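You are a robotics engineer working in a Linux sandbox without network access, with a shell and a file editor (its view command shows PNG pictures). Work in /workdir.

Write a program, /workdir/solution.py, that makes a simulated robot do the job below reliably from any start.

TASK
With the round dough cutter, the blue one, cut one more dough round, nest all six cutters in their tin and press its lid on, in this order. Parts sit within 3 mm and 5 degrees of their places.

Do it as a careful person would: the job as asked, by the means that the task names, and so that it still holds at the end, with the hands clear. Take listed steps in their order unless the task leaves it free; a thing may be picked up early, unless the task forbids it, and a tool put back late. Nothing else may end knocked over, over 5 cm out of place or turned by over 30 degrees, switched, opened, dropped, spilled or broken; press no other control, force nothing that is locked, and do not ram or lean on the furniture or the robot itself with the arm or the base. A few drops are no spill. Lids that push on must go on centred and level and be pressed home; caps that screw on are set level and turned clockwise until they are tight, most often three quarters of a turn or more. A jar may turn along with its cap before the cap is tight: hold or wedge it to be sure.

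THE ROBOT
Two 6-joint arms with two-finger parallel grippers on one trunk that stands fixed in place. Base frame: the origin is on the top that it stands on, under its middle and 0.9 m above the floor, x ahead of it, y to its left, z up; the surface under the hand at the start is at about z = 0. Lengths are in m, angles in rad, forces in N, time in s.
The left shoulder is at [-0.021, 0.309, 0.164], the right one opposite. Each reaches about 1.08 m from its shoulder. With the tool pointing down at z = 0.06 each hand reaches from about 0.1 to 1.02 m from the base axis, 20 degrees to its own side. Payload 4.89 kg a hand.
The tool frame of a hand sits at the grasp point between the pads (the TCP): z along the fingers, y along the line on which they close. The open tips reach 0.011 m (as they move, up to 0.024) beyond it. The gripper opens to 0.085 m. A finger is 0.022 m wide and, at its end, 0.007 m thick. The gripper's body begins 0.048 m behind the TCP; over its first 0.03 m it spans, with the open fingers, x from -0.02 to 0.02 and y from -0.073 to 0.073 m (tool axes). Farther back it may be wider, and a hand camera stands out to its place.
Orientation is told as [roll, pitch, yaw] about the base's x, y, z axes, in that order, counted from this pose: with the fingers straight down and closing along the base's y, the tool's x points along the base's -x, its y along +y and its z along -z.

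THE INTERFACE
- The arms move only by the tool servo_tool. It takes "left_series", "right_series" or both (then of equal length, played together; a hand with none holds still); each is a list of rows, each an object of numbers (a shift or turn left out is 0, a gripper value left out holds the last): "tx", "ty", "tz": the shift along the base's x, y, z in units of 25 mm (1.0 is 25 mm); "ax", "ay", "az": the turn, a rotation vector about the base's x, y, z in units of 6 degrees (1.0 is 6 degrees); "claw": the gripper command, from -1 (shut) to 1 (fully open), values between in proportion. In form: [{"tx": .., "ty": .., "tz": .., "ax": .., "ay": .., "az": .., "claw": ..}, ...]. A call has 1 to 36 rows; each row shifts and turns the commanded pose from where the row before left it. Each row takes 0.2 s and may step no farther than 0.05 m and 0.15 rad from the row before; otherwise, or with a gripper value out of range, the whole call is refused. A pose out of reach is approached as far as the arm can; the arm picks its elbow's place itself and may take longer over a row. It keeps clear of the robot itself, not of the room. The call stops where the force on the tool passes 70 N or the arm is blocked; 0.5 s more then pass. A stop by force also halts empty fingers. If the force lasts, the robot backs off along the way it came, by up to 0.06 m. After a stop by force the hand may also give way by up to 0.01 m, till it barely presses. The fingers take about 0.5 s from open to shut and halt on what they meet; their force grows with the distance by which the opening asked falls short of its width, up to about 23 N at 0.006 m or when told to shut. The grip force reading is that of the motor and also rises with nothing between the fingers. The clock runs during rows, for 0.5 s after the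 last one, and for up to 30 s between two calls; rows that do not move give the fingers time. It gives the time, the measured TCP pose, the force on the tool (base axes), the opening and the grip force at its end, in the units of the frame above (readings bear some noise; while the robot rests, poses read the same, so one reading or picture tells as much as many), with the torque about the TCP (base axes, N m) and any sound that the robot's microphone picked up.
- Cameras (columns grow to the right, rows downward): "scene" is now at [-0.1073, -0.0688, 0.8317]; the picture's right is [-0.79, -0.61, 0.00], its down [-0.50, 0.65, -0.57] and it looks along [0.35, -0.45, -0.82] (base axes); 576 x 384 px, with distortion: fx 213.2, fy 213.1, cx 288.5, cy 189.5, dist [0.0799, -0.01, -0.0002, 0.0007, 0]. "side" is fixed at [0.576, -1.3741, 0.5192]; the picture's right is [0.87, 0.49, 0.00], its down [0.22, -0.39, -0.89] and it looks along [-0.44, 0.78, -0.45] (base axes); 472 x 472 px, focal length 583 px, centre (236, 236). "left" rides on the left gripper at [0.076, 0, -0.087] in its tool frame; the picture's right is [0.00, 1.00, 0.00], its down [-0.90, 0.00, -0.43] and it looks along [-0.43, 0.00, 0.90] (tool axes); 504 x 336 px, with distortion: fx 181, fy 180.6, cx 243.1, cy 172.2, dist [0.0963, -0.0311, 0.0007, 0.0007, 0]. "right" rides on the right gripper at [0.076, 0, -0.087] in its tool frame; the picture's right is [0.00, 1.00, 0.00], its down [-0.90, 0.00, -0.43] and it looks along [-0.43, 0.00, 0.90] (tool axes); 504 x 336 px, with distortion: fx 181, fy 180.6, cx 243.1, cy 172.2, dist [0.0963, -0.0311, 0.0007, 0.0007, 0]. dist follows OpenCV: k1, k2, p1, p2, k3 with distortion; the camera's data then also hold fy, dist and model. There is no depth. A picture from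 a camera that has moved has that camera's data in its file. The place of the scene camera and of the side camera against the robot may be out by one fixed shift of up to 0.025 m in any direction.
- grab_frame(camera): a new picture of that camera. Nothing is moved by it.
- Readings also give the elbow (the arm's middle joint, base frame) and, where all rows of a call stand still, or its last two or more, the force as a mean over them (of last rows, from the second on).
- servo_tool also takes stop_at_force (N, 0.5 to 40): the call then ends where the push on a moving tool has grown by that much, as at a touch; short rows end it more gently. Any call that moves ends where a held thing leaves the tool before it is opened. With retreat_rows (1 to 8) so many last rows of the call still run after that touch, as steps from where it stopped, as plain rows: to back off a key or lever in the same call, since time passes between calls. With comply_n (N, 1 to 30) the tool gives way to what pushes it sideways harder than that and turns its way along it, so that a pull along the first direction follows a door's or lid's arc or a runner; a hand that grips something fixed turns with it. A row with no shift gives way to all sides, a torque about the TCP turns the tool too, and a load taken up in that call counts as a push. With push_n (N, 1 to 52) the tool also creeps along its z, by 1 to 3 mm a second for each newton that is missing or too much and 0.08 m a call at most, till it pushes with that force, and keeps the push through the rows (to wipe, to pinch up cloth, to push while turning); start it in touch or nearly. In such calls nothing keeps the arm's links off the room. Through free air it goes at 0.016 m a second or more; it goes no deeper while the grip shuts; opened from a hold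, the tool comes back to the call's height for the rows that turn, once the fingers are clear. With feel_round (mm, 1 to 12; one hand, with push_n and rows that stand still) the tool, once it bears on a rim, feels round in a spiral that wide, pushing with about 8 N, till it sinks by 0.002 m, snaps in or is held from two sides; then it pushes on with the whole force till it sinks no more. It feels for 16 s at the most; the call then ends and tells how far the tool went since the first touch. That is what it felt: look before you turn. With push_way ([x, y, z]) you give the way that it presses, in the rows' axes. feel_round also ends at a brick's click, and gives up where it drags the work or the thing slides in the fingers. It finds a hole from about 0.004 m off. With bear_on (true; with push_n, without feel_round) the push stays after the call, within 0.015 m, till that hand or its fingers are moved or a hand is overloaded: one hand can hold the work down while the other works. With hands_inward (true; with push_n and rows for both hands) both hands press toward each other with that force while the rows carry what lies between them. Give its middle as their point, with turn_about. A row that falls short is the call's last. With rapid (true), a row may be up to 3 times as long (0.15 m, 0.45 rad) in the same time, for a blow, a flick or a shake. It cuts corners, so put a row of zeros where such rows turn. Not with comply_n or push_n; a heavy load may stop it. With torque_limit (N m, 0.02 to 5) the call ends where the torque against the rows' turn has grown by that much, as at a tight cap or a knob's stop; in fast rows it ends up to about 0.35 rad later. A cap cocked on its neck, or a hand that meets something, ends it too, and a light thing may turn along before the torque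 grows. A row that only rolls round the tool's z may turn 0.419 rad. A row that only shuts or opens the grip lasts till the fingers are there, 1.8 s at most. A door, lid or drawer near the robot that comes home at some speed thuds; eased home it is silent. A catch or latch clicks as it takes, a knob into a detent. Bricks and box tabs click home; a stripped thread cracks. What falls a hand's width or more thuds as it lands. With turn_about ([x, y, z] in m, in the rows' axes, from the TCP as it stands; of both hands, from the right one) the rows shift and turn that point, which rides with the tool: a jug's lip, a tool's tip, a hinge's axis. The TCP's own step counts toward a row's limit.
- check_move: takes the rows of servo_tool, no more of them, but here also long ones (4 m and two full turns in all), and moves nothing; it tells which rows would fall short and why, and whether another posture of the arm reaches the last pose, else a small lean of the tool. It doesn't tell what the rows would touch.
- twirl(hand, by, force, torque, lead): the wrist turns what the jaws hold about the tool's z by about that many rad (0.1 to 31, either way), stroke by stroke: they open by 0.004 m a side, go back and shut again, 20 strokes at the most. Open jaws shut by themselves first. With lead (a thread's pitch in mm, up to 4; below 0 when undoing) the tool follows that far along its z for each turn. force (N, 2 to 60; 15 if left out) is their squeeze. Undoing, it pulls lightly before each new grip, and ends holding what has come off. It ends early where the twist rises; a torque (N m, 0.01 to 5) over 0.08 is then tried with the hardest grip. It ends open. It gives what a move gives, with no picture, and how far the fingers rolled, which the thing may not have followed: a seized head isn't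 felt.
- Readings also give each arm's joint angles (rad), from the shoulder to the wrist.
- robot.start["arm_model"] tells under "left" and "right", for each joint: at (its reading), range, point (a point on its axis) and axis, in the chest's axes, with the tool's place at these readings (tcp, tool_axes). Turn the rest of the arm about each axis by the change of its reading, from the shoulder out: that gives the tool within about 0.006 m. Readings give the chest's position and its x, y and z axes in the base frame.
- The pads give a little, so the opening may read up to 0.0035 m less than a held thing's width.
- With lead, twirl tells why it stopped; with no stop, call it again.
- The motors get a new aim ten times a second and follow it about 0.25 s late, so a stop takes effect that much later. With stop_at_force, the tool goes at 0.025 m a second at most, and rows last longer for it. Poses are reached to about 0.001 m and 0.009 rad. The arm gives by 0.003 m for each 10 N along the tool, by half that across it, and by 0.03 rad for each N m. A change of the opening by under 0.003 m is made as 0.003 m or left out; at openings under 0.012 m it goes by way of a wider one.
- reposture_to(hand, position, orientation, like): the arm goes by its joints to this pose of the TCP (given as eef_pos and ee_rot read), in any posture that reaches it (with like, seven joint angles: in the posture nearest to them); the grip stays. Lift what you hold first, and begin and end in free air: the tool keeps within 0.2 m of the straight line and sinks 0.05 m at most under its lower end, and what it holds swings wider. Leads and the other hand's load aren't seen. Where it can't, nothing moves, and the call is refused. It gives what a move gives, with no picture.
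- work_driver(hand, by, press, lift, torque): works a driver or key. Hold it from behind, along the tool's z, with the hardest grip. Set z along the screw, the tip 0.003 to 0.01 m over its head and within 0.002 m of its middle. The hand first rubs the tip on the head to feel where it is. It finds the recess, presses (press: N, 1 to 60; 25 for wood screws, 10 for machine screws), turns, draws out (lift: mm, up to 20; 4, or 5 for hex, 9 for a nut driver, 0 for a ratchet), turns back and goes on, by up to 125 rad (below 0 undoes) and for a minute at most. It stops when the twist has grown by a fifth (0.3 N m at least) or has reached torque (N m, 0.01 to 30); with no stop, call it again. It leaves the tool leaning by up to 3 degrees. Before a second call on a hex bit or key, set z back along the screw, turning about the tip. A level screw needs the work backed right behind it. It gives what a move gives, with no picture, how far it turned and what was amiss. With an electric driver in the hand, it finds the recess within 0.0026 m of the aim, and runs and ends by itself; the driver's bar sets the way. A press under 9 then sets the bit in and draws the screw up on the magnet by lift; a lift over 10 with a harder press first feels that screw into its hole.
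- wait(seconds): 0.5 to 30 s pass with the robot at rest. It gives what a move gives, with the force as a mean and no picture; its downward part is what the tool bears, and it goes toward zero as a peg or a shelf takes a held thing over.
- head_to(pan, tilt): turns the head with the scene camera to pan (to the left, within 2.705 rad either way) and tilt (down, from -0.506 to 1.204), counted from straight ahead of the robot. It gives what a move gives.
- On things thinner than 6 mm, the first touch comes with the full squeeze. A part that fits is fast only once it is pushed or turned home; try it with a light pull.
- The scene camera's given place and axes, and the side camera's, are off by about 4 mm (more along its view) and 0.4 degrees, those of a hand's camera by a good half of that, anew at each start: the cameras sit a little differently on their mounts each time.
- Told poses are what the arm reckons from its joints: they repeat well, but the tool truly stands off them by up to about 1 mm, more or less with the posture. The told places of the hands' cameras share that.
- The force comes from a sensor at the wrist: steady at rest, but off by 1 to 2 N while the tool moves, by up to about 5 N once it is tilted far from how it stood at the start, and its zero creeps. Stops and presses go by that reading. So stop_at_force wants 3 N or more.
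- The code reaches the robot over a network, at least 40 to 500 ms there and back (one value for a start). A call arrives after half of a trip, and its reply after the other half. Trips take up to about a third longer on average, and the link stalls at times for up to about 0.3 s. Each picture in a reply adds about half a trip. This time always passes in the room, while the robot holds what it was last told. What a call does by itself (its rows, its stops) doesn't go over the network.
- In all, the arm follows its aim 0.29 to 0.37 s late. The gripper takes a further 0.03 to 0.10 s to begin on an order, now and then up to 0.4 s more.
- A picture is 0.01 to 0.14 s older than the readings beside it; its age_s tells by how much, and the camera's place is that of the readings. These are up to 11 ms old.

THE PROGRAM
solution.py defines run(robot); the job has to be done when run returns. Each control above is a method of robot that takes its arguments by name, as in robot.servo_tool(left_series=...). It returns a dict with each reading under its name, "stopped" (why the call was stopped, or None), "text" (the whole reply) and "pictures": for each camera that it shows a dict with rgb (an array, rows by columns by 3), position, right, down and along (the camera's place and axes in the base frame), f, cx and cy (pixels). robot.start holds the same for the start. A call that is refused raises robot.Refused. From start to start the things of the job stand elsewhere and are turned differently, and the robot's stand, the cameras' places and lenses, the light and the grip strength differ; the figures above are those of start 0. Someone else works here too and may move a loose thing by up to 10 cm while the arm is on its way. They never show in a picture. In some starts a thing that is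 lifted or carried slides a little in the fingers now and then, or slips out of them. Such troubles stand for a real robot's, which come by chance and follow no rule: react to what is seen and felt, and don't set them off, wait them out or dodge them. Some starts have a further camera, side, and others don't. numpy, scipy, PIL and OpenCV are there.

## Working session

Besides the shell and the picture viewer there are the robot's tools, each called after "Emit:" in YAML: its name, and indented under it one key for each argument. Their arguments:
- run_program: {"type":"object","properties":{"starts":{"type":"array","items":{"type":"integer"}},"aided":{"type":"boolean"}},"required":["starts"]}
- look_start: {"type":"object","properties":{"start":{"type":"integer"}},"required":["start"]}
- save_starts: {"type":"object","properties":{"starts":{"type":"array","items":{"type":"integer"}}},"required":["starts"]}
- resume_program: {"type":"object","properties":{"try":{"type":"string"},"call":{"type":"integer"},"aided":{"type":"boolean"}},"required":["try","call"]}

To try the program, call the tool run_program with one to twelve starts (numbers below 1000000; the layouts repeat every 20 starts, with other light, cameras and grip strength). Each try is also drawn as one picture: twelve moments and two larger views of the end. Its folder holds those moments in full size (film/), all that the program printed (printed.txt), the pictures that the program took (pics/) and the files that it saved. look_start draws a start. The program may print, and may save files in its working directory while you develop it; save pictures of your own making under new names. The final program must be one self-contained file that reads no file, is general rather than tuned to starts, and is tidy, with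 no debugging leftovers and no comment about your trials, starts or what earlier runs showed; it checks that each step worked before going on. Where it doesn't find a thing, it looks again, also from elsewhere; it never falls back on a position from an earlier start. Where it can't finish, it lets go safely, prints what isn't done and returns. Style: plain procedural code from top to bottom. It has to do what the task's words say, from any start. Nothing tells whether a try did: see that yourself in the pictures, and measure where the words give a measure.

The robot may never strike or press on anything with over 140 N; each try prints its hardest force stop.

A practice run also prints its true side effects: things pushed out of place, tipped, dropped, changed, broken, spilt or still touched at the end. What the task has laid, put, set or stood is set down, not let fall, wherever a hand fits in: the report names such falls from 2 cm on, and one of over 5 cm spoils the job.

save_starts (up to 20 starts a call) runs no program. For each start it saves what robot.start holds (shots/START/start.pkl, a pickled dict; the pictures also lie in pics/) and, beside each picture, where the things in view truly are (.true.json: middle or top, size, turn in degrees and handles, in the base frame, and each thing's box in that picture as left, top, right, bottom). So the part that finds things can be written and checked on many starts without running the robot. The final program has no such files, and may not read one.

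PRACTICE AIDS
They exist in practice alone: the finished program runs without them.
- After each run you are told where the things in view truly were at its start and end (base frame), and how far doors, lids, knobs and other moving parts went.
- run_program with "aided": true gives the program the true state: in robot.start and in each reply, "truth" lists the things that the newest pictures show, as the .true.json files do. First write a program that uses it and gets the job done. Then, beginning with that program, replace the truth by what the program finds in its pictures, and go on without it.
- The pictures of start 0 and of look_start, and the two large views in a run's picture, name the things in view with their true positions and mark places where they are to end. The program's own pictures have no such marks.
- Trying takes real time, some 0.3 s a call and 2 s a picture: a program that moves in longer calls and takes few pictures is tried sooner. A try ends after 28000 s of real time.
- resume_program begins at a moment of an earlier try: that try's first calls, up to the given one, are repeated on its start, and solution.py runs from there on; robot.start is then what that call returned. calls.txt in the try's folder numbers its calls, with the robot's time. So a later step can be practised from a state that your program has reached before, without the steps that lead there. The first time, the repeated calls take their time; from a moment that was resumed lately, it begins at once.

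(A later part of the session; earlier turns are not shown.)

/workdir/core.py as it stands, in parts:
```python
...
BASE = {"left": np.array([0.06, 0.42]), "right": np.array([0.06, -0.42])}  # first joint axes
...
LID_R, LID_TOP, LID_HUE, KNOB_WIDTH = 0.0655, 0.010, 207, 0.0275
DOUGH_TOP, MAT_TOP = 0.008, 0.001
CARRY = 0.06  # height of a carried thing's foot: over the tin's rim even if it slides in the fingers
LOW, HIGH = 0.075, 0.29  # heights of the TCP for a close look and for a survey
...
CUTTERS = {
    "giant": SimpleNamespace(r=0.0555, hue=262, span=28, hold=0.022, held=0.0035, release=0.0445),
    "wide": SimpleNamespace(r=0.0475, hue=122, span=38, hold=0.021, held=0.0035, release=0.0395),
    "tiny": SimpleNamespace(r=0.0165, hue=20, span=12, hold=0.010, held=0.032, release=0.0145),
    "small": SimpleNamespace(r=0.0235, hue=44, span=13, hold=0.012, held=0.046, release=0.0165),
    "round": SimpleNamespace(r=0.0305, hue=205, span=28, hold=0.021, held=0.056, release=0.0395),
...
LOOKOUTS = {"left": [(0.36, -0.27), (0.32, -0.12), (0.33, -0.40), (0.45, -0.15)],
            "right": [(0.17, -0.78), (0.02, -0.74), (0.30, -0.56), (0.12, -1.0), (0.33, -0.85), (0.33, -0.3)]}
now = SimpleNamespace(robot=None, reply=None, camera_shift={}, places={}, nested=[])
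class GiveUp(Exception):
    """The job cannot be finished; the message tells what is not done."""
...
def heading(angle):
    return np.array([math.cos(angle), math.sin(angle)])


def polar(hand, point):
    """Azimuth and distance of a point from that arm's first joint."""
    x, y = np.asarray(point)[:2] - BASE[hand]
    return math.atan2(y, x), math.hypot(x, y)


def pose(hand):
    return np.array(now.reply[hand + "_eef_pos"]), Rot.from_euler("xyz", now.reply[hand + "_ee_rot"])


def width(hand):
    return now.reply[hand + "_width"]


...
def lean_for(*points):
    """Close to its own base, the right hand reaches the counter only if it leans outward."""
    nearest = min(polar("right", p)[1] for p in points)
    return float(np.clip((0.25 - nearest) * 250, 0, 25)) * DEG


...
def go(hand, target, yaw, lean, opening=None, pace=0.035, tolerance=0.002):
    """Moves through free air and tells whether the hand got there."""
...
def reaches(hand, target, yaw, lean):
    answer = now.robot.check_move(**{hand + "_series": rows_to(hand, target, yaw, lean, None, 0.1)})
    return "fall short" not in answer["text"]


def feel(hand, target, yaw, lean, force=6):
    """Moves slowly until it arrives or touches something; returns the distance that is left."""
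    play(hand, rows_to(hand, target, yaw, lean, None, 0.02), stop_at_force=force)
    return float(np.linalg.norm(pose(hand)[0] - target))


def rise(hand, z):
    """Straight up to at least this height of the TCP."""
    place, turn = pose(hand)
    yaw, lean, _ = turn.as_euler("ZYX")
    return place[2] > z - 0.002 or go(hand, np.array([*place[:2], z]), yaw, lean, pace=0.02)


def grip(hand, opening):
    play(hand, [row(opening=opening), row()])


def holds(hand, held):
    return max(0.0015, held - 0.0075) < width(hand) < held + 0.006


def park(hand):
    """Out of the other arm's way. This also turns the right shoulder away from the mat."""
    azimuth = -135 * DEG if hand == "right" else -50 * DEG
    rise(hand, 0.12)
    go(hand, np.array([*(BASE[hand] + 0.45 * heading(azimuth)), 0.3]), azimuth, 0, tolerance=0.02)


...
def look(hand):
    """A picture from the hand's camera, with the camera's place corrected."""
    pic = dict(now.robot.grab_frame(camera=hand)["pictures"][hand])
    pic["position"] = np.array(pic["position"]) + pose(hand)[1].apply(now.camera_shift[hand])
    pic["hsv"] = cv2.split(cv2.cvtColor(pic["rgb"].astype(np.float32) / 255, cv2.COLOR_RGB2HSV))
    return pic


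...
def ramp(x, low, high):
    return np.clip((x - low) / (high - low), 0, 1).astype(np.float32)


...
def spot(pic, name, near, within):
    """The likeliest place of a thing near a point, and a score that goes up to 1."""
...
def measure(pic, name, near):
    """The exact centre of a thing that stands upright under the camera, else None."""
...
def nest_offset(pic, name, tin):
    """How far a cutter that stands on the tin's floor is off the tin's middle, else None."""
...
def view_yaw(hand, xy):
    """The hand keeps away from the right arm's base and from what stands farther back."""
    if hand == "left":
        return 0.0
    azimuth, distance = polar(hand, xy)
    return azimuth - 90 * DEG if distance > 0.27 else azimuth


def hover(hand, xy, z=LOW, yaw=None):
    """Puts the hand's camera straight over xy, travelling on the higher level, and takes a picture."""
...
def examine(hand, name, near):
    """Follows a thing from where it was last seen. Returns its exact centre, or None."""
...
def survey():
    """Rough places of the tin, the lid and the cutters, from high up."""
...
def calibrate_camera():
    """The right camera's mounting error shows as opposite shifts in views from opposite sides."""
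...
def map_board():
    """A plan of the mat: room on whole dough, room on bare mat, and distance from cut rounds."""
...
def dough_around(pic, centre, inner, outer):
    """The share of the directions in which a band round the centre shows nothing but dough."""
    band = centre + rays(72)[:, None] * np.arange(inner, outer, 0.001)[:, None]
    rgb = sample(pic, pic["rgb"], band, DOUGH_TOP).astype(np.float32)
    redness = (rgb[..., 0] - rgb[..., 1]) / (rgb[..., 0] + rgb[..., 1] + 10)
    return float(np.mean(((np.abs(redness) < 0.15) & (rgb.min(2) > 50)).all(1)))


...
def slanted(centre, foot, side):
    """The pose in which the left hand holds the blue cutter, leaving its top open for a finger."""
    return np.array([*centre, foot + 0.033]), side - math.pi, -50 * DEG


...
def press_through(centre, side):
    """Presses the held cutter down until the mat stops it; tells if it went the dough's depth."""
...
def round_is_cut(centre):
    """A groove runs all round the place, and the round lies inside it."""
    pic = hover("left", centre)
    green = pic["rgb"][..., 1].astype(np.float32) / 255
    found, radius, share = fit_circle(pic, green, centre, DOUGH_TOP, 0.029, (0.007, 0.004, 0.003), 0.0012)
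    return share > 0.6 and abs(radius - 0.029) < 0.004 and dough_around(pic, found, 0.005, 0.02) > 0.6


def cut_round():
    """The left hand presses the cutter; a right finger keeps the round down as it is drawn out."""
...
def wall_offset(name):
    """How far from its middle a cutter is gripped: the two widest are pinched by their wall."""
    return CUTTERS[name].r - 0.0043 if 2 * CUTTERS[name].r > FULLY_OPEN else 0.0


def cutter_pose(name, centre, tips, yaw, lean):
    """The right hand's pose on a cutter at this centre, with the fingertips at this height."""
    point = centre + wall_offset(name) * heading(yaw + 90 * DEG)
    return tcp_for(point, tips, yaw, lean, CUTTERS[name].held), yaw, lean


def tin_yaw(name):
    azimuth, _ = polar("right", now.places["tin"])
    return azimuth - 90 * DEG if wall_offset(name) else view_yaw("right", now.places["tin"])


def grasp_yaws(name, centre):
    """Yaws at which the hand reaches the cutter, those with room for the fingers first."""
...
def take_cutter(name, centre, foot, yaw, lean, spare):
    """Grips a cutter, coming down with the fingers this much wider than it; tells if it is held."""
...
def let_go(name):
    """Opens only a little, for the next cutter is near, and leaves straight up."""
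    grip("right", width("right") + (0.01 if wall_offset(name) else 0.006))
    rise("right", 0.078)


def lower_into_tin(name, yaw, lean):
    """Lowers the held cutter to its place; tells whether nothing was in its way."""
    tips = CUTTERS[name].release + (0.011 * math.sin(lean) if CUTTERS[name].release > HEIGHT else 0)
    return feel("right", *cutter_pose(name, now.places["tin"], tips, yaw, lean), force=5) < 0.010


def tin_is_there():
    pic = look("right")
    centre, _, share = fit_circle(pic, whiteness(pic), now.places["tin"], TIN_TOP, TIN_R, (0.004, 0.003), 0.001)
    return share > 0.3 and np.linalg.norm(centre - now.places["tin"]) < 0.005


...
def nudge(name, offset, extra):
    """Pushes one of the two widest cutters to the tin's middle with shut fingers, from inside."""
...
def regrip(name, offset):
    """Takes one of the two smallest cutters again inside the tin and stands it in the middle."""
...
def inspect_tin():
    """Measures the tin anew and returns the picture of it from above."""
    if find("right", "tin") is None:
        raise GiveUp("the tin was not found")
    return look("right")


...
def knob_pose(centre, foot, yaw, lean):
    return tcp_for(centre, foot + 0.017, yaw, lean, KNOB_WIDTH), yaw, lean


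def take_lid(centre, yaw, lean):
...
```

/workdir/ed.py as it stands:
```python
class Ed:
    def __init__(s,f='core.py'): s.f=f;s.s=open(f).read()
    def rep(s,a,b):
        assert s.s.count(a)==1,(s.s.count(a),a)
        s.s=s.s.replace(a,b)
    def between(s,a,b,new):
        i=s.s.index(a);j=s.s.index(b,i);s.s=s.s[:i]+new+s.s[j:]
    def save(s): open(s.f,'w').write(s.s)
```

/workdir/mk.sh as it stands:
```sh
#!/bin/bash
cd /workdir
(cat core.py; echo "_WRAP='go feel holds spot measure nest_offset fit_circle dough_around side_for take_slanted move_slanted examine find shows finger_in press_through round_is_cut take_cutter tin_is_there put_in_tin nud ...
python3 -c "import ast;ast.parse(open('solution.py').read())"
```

```bash
cd /workdir && python3 - <<'E'
from ed import Ed
e=Ed()
e.rep("ramp(blueness - ground, 0.12, 0.24)","ramp(blueness - ground, 0.07, 0.16)")
e.rep('''now = SimpleNamespace(robot=None, reply=None, camera_shift={}, places={}, nested=[])
''','''now = SimpleNamespace()  # what is known at the moment; run() sets it up
''')
e.rep('''"""The job cannot be finished; the message tells what is not done."""''','''"""The job cannot be finished; the message tells why."""''')
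e.rep('''cv2.COLOR_RGB2HSV))
    return pic
''','''cv2.COLOR_RGB2HSV))
    now.picture = pic
    return pic
''')
e.between('def examine(','def survey(','''def examine(hand, name, near, yaw=None):
    """Follows a thing from where it was last seen until it stands still. Its exact centre, or None."""
    for _ in range(4):
        found, score = spot(hover(hand, near, yaw=yaw), name, near, 0.13)
        distance = np.linalg.norm(found - near)
        if score < (0.3 if distance < 0.03 else 0.6):
            break
        if distance < 0.007:
            first, second = measure(now.picture, name, found), measure(look(hand), name, found)
            if first is not None and second is not None and np.linalg.norm(first - second) < 0.001:
                return (first + second) / 2
        near = found
    return None


def beside(hand, point):
    """A place from which a survey picture shows the point's thing a little from the side."""
    azimuth, distance = polar(hand, point)
    return point + (0.12 if distance < 0.42 else -0.12) * heading(azimuth)


def find(hand, name):
    """The exact centre of an upright thing: at its last place, else wherever a survey shows it."""
    last = now.places.get(name)
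    centre = None if last is None else examine(hand, name, last)
    for lookout in ([] if last is None else [beside(hand, last)]) + LOOKOUTS[hand]:
        if centre is not None:
            break
        found, score = spot(hover(hand, lookout, HIGH), name, lookout, 0.3)
        if 0.45 < score < 0.78:
            found, score = spot(hover(hand, beside(hand, found), HIGH), name, found, 0.015)
        if score > 0.62:
            centre = examine(hand, name, found)
    if centre is not None:
        now.places[name] = centre
    return centre


''')
e.rep('''LOOKOUTS = {"left": [(0.36, -0.27), (0.32, -0.12), (0.33, -0.40), (0.45, -0.15)],
            "right": [(0.17, -0.78), (0.02, -0.74), (0.30, -0.56), (0.12, -1.0), (0.33, -0.85), (0.33, -0.3)]}''',
'''LOOKOUTS = {"left": list(np.array([(0.36, -0.27), (0.32, -0.12), (0.45, -0.15), (0.33, -0.37)])),
            "right": list(np.array([(0.17, -0.78), (0.02, -0.74), (0.3, -0.56), (0.12, -1), (0.33, -0.85), (0.33, -0.3)]))}''')
e.rep("# Places from which a hand camera surveys the counter, and the middle of that arm's work area.","# Places from which a hand camera surveys the part of the counter that its arm reaches.")
e.rep('for lookout in map(np.array, LOOKOUTS["right"]):','for lookout in LOOKOUTS["right"]:')
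e.s=e.s.replace('np.array(lookout)','lookout')
e.between('def calibrate_camera','# ---------------------------------------------------------------- cutting','''def calibrate_camera():
    """The right camera's mounting error shows as opposite shifts in views from opposite sides."""
    for name in ("lid", "large", "wide", "lid"):
        centre = find("right", name)
        if centre is None or polar("right", centre)[1] < 0.3:
            continue
        first_turn = pose("right")[1]
        other = examine("right", name, centre, view_yaw("right", centre) + math.pi)
        if other is not None and np.linalg.norm(other - centre) < 0.016:
            now.camera_shift["right"] = first_turn.inv().apply([*((other - centre) / 2), 0])
            return
    raise GiveUp("the right hand's camera could not be checked")


''')
e.rep('raise GiveUp("no dough was found, so nothing is cut or nested")','raise GiveUp("no dough was found")')
e.rep('''    for force in (18, 26):
        feel("left", *slanted(centre, -0.007, side), force=force)
        if pose("left")[0][2] < slanted(centre, MAT_TOP, side)[0][2] + 0.0005:
''','''    start = pose("left")[0][2]
    for force in (18, 26):
        feel("left", *slanted(centre, -0.009, side), force=force)
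        if start - pose("left")[0][2] > DOUGH_TOP - MAT_TOP - 0.0007:
''')
e.rep('''        pic = look("left")
        in_groove''','''        pic = now.picture
        in_groove''')
e.rep("cut_at, through = centre, press_through(centre, side)","cut_at, through = centre, press_through(centre, side) or through")
e.rep('''        if round_is_cut(cut_at):
            park("left")
            return
        if through:
            break
        board, cut_at = map_board(), None
    raise GiveUp("no round is cut, no cutter is nested and the lid is not on")
''','''        seen = round_is_cut(cut_at)
        if seen or through:
            if not seen:
                now.doubts.append("the cutter went through the dough, but the round was not seen lying there")
            park("left")
            return
        board, cut_at = map_board(), None
    raise GiveUp("the blue cutter could not be found, pressed through the dough or put down again")
''')
e.rep('''grip("right", width("right") + (0.01 if wall_offset(name) else 0.006))''','''grip("right", max(0.0125, width("right") + 0.006))''')
e.rep('''def let_go(name):''','''def let_go():''')
e.s=e.s.replace('let_go(name)','let_go()')
e.rep('''def lower_into_tin(name, yaw, lean):''','''def lower_into_tin(name, aim, yaw, lean):''')
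e.rep('''cutter_pose(name, now.places["tin"], tips, yaw, lean), force=5)''','''cutter_pose(name, aim, tips, yaw, lean), force=5)''')
e.rep("        lower_into_tin(name, yaw, lean)\n","        lower_into_tin(name, tin, yaw, lean)\n")
e.between('def put_in_tin(','def nudge(','''def trim():
    """Against the error with which the cutters that were gripped across have landed so far."""
    return -np.sum(now.landing_errors, 0) / (len(now.landing_errors) + 1) + np.zeros(2)


def carry(held, lifted, over):
    """Lifts what the right hand holds and takes it across; tells if it is still in the fingers."""
    go("right", *lifted, pace=0.02)
    if holds("right", held):
        go("right", *over, pace=0.03, tolerance=0.0007)
    return holds("right", held)


def put_in_tin(name, centre, attempt):
    """Fetches a cutter that stands outside the tin; tells whether it was let go at its place."""
    cutter, pic = CUTTERS[name], now.picture
    for other in now.places:
        if other not in (name, "tin", *now.nested):
            found, score = spot(pic, other, centre, 0.16)
            if score > 0.7:
                now.places[other] = found
    foot = DOUGH_TOP if name == "round" and dough_around(pic, centre, 0.039, 0.043) > 0.5 else 0.0
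    aim, yaw = now.places["tin"] + trim(), grasp_yaws(name, centre)[attempt % 3]
    lean = 0.0 if wall_offset(name) else lean_for(centre, aim)
    if not take_cutter(name, centre, foot, yaw, lean, 0.014):
        return False
    lifted = cutter_pose(name, centre, CARRY + cutter.hold, yaw, lean)
    over = cutter_pose(name, aim, CARRY + cutter.hold, tin_yaw(name), lean)
    if carry(cutter.held, lifted, over):
        if tin_is_there() and lower_into_tin(name, aim, tin_yaw(name), lean):
            now.places[name] = aim
            let_go()
            return True
        if carry(cutter.held, over, lifted):
            feel("right", *cutter_pose(name, centre, foot + cutter.hold, yaw, lean), force=4)
            let_go()
            return False
    now.places[name] = pose("right")[0][:2]
    rise("right", HIGH)
    return False


''')
e.rep("inner = CUTTERS[name].r - 0.005 + extra","inner = CUTTERS[name].r - 0.0037 + extra")
e.rep("np.linalg.norm(offset) - 0.007) * way","np.linalg.norm(offset) - 0.008) * way")
e.between('def inspect_tin(','# ---------------------------------------------------------------- the lid','''def inspect_tin():
    """Measures the tin anew, which leaves a picture of it from above."""
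    if find("right", "tin") is None:
        raise GiveUp("the tin was not found")


def offset_in_tin(name):
    return nest_offset(now.picture, name, now.places["tin"])


def get_into_tin(name):
    """Fetches a cutter until it is seen standing in the tin; returns how far it is off the middle."""
    for attempt in range(6):
        centre = find("right", name)
        if centre is None:
            break
        placed = put_in_tin(name, centre, attempt)
        inspect_tin()
        offset = offset_in_tin(name)
        if offset is not None:
            if placed and not wall_offset(name) and np.linalg.norm(offset) < 0.004:
                now.landing_errors.append(offset - trim())
            return offset
    raise GiveUp(f"the {name} cutter could not be found or put into the tin")


def nest(name):
    """Gets one cutter to the middle of the tin, and looks after each move at what came of it."""
    offset = get_into_tin(name)
    for correction in range(4):
        if np.linalg.norm(offset) < 0.0016 or name in ("round", "large"):
            break
        if wall_offset(name):
            nudge(name, offset, 0.0006 * correction)
        else:
            regrip(name, offset)
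        inspect_tin()
        offset = offset_in_tin(name)
        if offset is None:
            offset = get_into_tin(name)
    now.nested.append(name)


def check_nest():
    for name in CUTTERS:
        offset = offset_in_tin(name)
        if offset is None or np.linalg.norm(offset) > 0.003:
            now.doubts.append(f"the {name} cutter was not seen within 3 mm of the tin's middle")


''')
e.between('def close_tin(','# ---------------------------------------------------------------- the job','''def put_lid_on(centre, leeway):
    """Fetches the lid and presses it home. If it does not sink over the rim, it is taken back."""
    aim = now.places["tin"] + trim()
    yaw, over_tin, lean = view_yaw("right", centre), view_yaw("right", aim), lean_for(centre, aim)
    if not take_lid(centre, yaw, lean):
        return False
    lifted, over = knob_pose(centre, CARRY, yaw, lean), knob_pose(aim, CARRY, over_tin, lean)
    snapped = False
    if carry(KNOB_WIDTH, lifted, over):
        short = feel("right", *knob_pose(aim, LID_SEAT - 0.01, over_tin, lean), force=5) - 0.01
        snapped = heard_snap() or (holds("right", KNOB_WIDTH) and -0.005 < short < leeway and press_home())
        if not snapped and carry(KNOB_WIDTH, over, lifted):
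            feel("right", *knob_pose(centre, 0, yaw, lean), force=4)
    now.places["lid"] = pose("right")[0][:2]
    grip("right", 0.05)
    rise("right", 0.13)
    return snapped


def close_tin():
    for attempt in range(5):
        centre = find("right", "lid")
        if centre is None:
            break
        if put_lid_on(centre, 0.005 + 0.002 * attempt):
            return
        inspect_tin()
    raise GiveUp("the lid could not be found or pressed home")


''')
e.rep('''def press_home():''','''def heard_snap():
    return any(line.startswith("heard") and "snap" in line for line in now.reply["text"].splitlines())


def press_home():''')
e.rep('''        if any(line.startswith("heard") and "snap" in line for line in now.reply["text"].splitlines()):
''','''        if heard_snap():
''')
e.rep("for force in (15, 25, 35, 45, 52):","for force in (12, 20, 28, 36, 44, 52):")
e.rep("LID_R, LID_TOP, LID_HUE, KNOB_WIDTH = 0.0655, 0.010, 207, 0.0275","LID_R, LID_TOP, LID_SEAT, LID_HUE, KNOB_WIDTH = 0.0655, 0.010, 0.034, 207, 0.0275")
i=e.s.index('def run(robot):')
e.s=e.s[:i]+'''def stand_clear():
    """Sets down whatever a hand still holds, and leaves both hands high over the counter."""
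    for hand in BASE:
        if now.reply[hand + "_gripper_force"] > 8:
            place, turn = pose(hand)
            feel(hand, np.array([*place[:2], 0.03]), *turn.as_euler("ZYX")[:2], force=4)
            grip(hand, width(hand) + 0.01)
        rise(hand, 0.2)


def run(robot):
    now.robot, now.reply, now.camera_shift = robot, robot.start, {hand: np.zeros(3) for hand in BASE}
    now.places, now.nested, now.landing_errors, now.doubts = {}, [], [], []
    to_do = ["cut a round", *(f"nest the {name} cutter" for name in CUTTERS), "press the lid on"]
    try:
        cut_round()
        to_do.pop(0)
        survey()
        calibrate_camera()
        inspect_tin()
        for name in CUTTERS:
            nest(name)
            to_do.pop(0)
        check_nest()
        close_tin()
        print("Done: a round is cut, the six cutters are nested and the lid is on.")
    except (GiveUp, robot.Refused) as reason:
        print(f"Stopped, for {reason}. Not done: {', '.join(to_do)}.")
    for doubt in now.doubts:
        print("In doubt:", doubt)
    stand_clear()
'''
e.save()
E
sed -i 's/examine find shows/examine find shows put_lid_on check_nest carry/' mk.sh; ./mk.sh; python3 -m pyflakes core.py 2>/dev/null; python3 ev.py round 022_start103 022_start101 017_start25 017_start2 021_start102 017_start4; grep -l "left the tool" runs/*/printed.txt runs/*/log.txt 2>/dev/null
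```

```text
('round', np.False_, 'false') 164 0.35/4/p27/[0.23,-0.7] 0.34/4/p28/[0.23,-0.7] 0.34/2/p24/[0.22,-0.56] 0.34/2/p23/[0.22,-0.56] 0.34/102/p30/[0.22,-0.56] 0.33/102/p29/[0.22,-0.56] 0.33/4/p17/[0.17,-0.72]
('round', np.False_, 'true') 26 0.44/2/p23/0.11 0.45/2/p24/0.11 0.56/102/p30/0.1 0.58/102/p29/0.1 0.82/102/p44/0.0 0.82/102/p43/0.0 0.83/4/p2/0.01
('round', np.True_, 'false') 44 0.71/25/p39/[0.5,-1.02] 0.69/4/p50/[0.5,-1.01] 0.57/4/p49/[0.15,-0.71] 0.54/2/p39/[0.03,-0.88] 0.49/102/p1/[0.58,-0.37] 0.48/4/p6/[-0.0,-0.96] 0.48/4/p45/[-0.0,-0.96]
('round', np.True_, 'true') 20 0.87/2/p43/0.14 0.89/103/p1/0.07 0.90/103/p2/0.07 0.90/102/p11/0.11 0.91/25/p36/0.06 0.91/2/p8/0.12 0.91/25/p40/0.2
runs/009_start0/printed.txt
runs/013_start4/printed.txt
runs/014_start25/printed.txt
```

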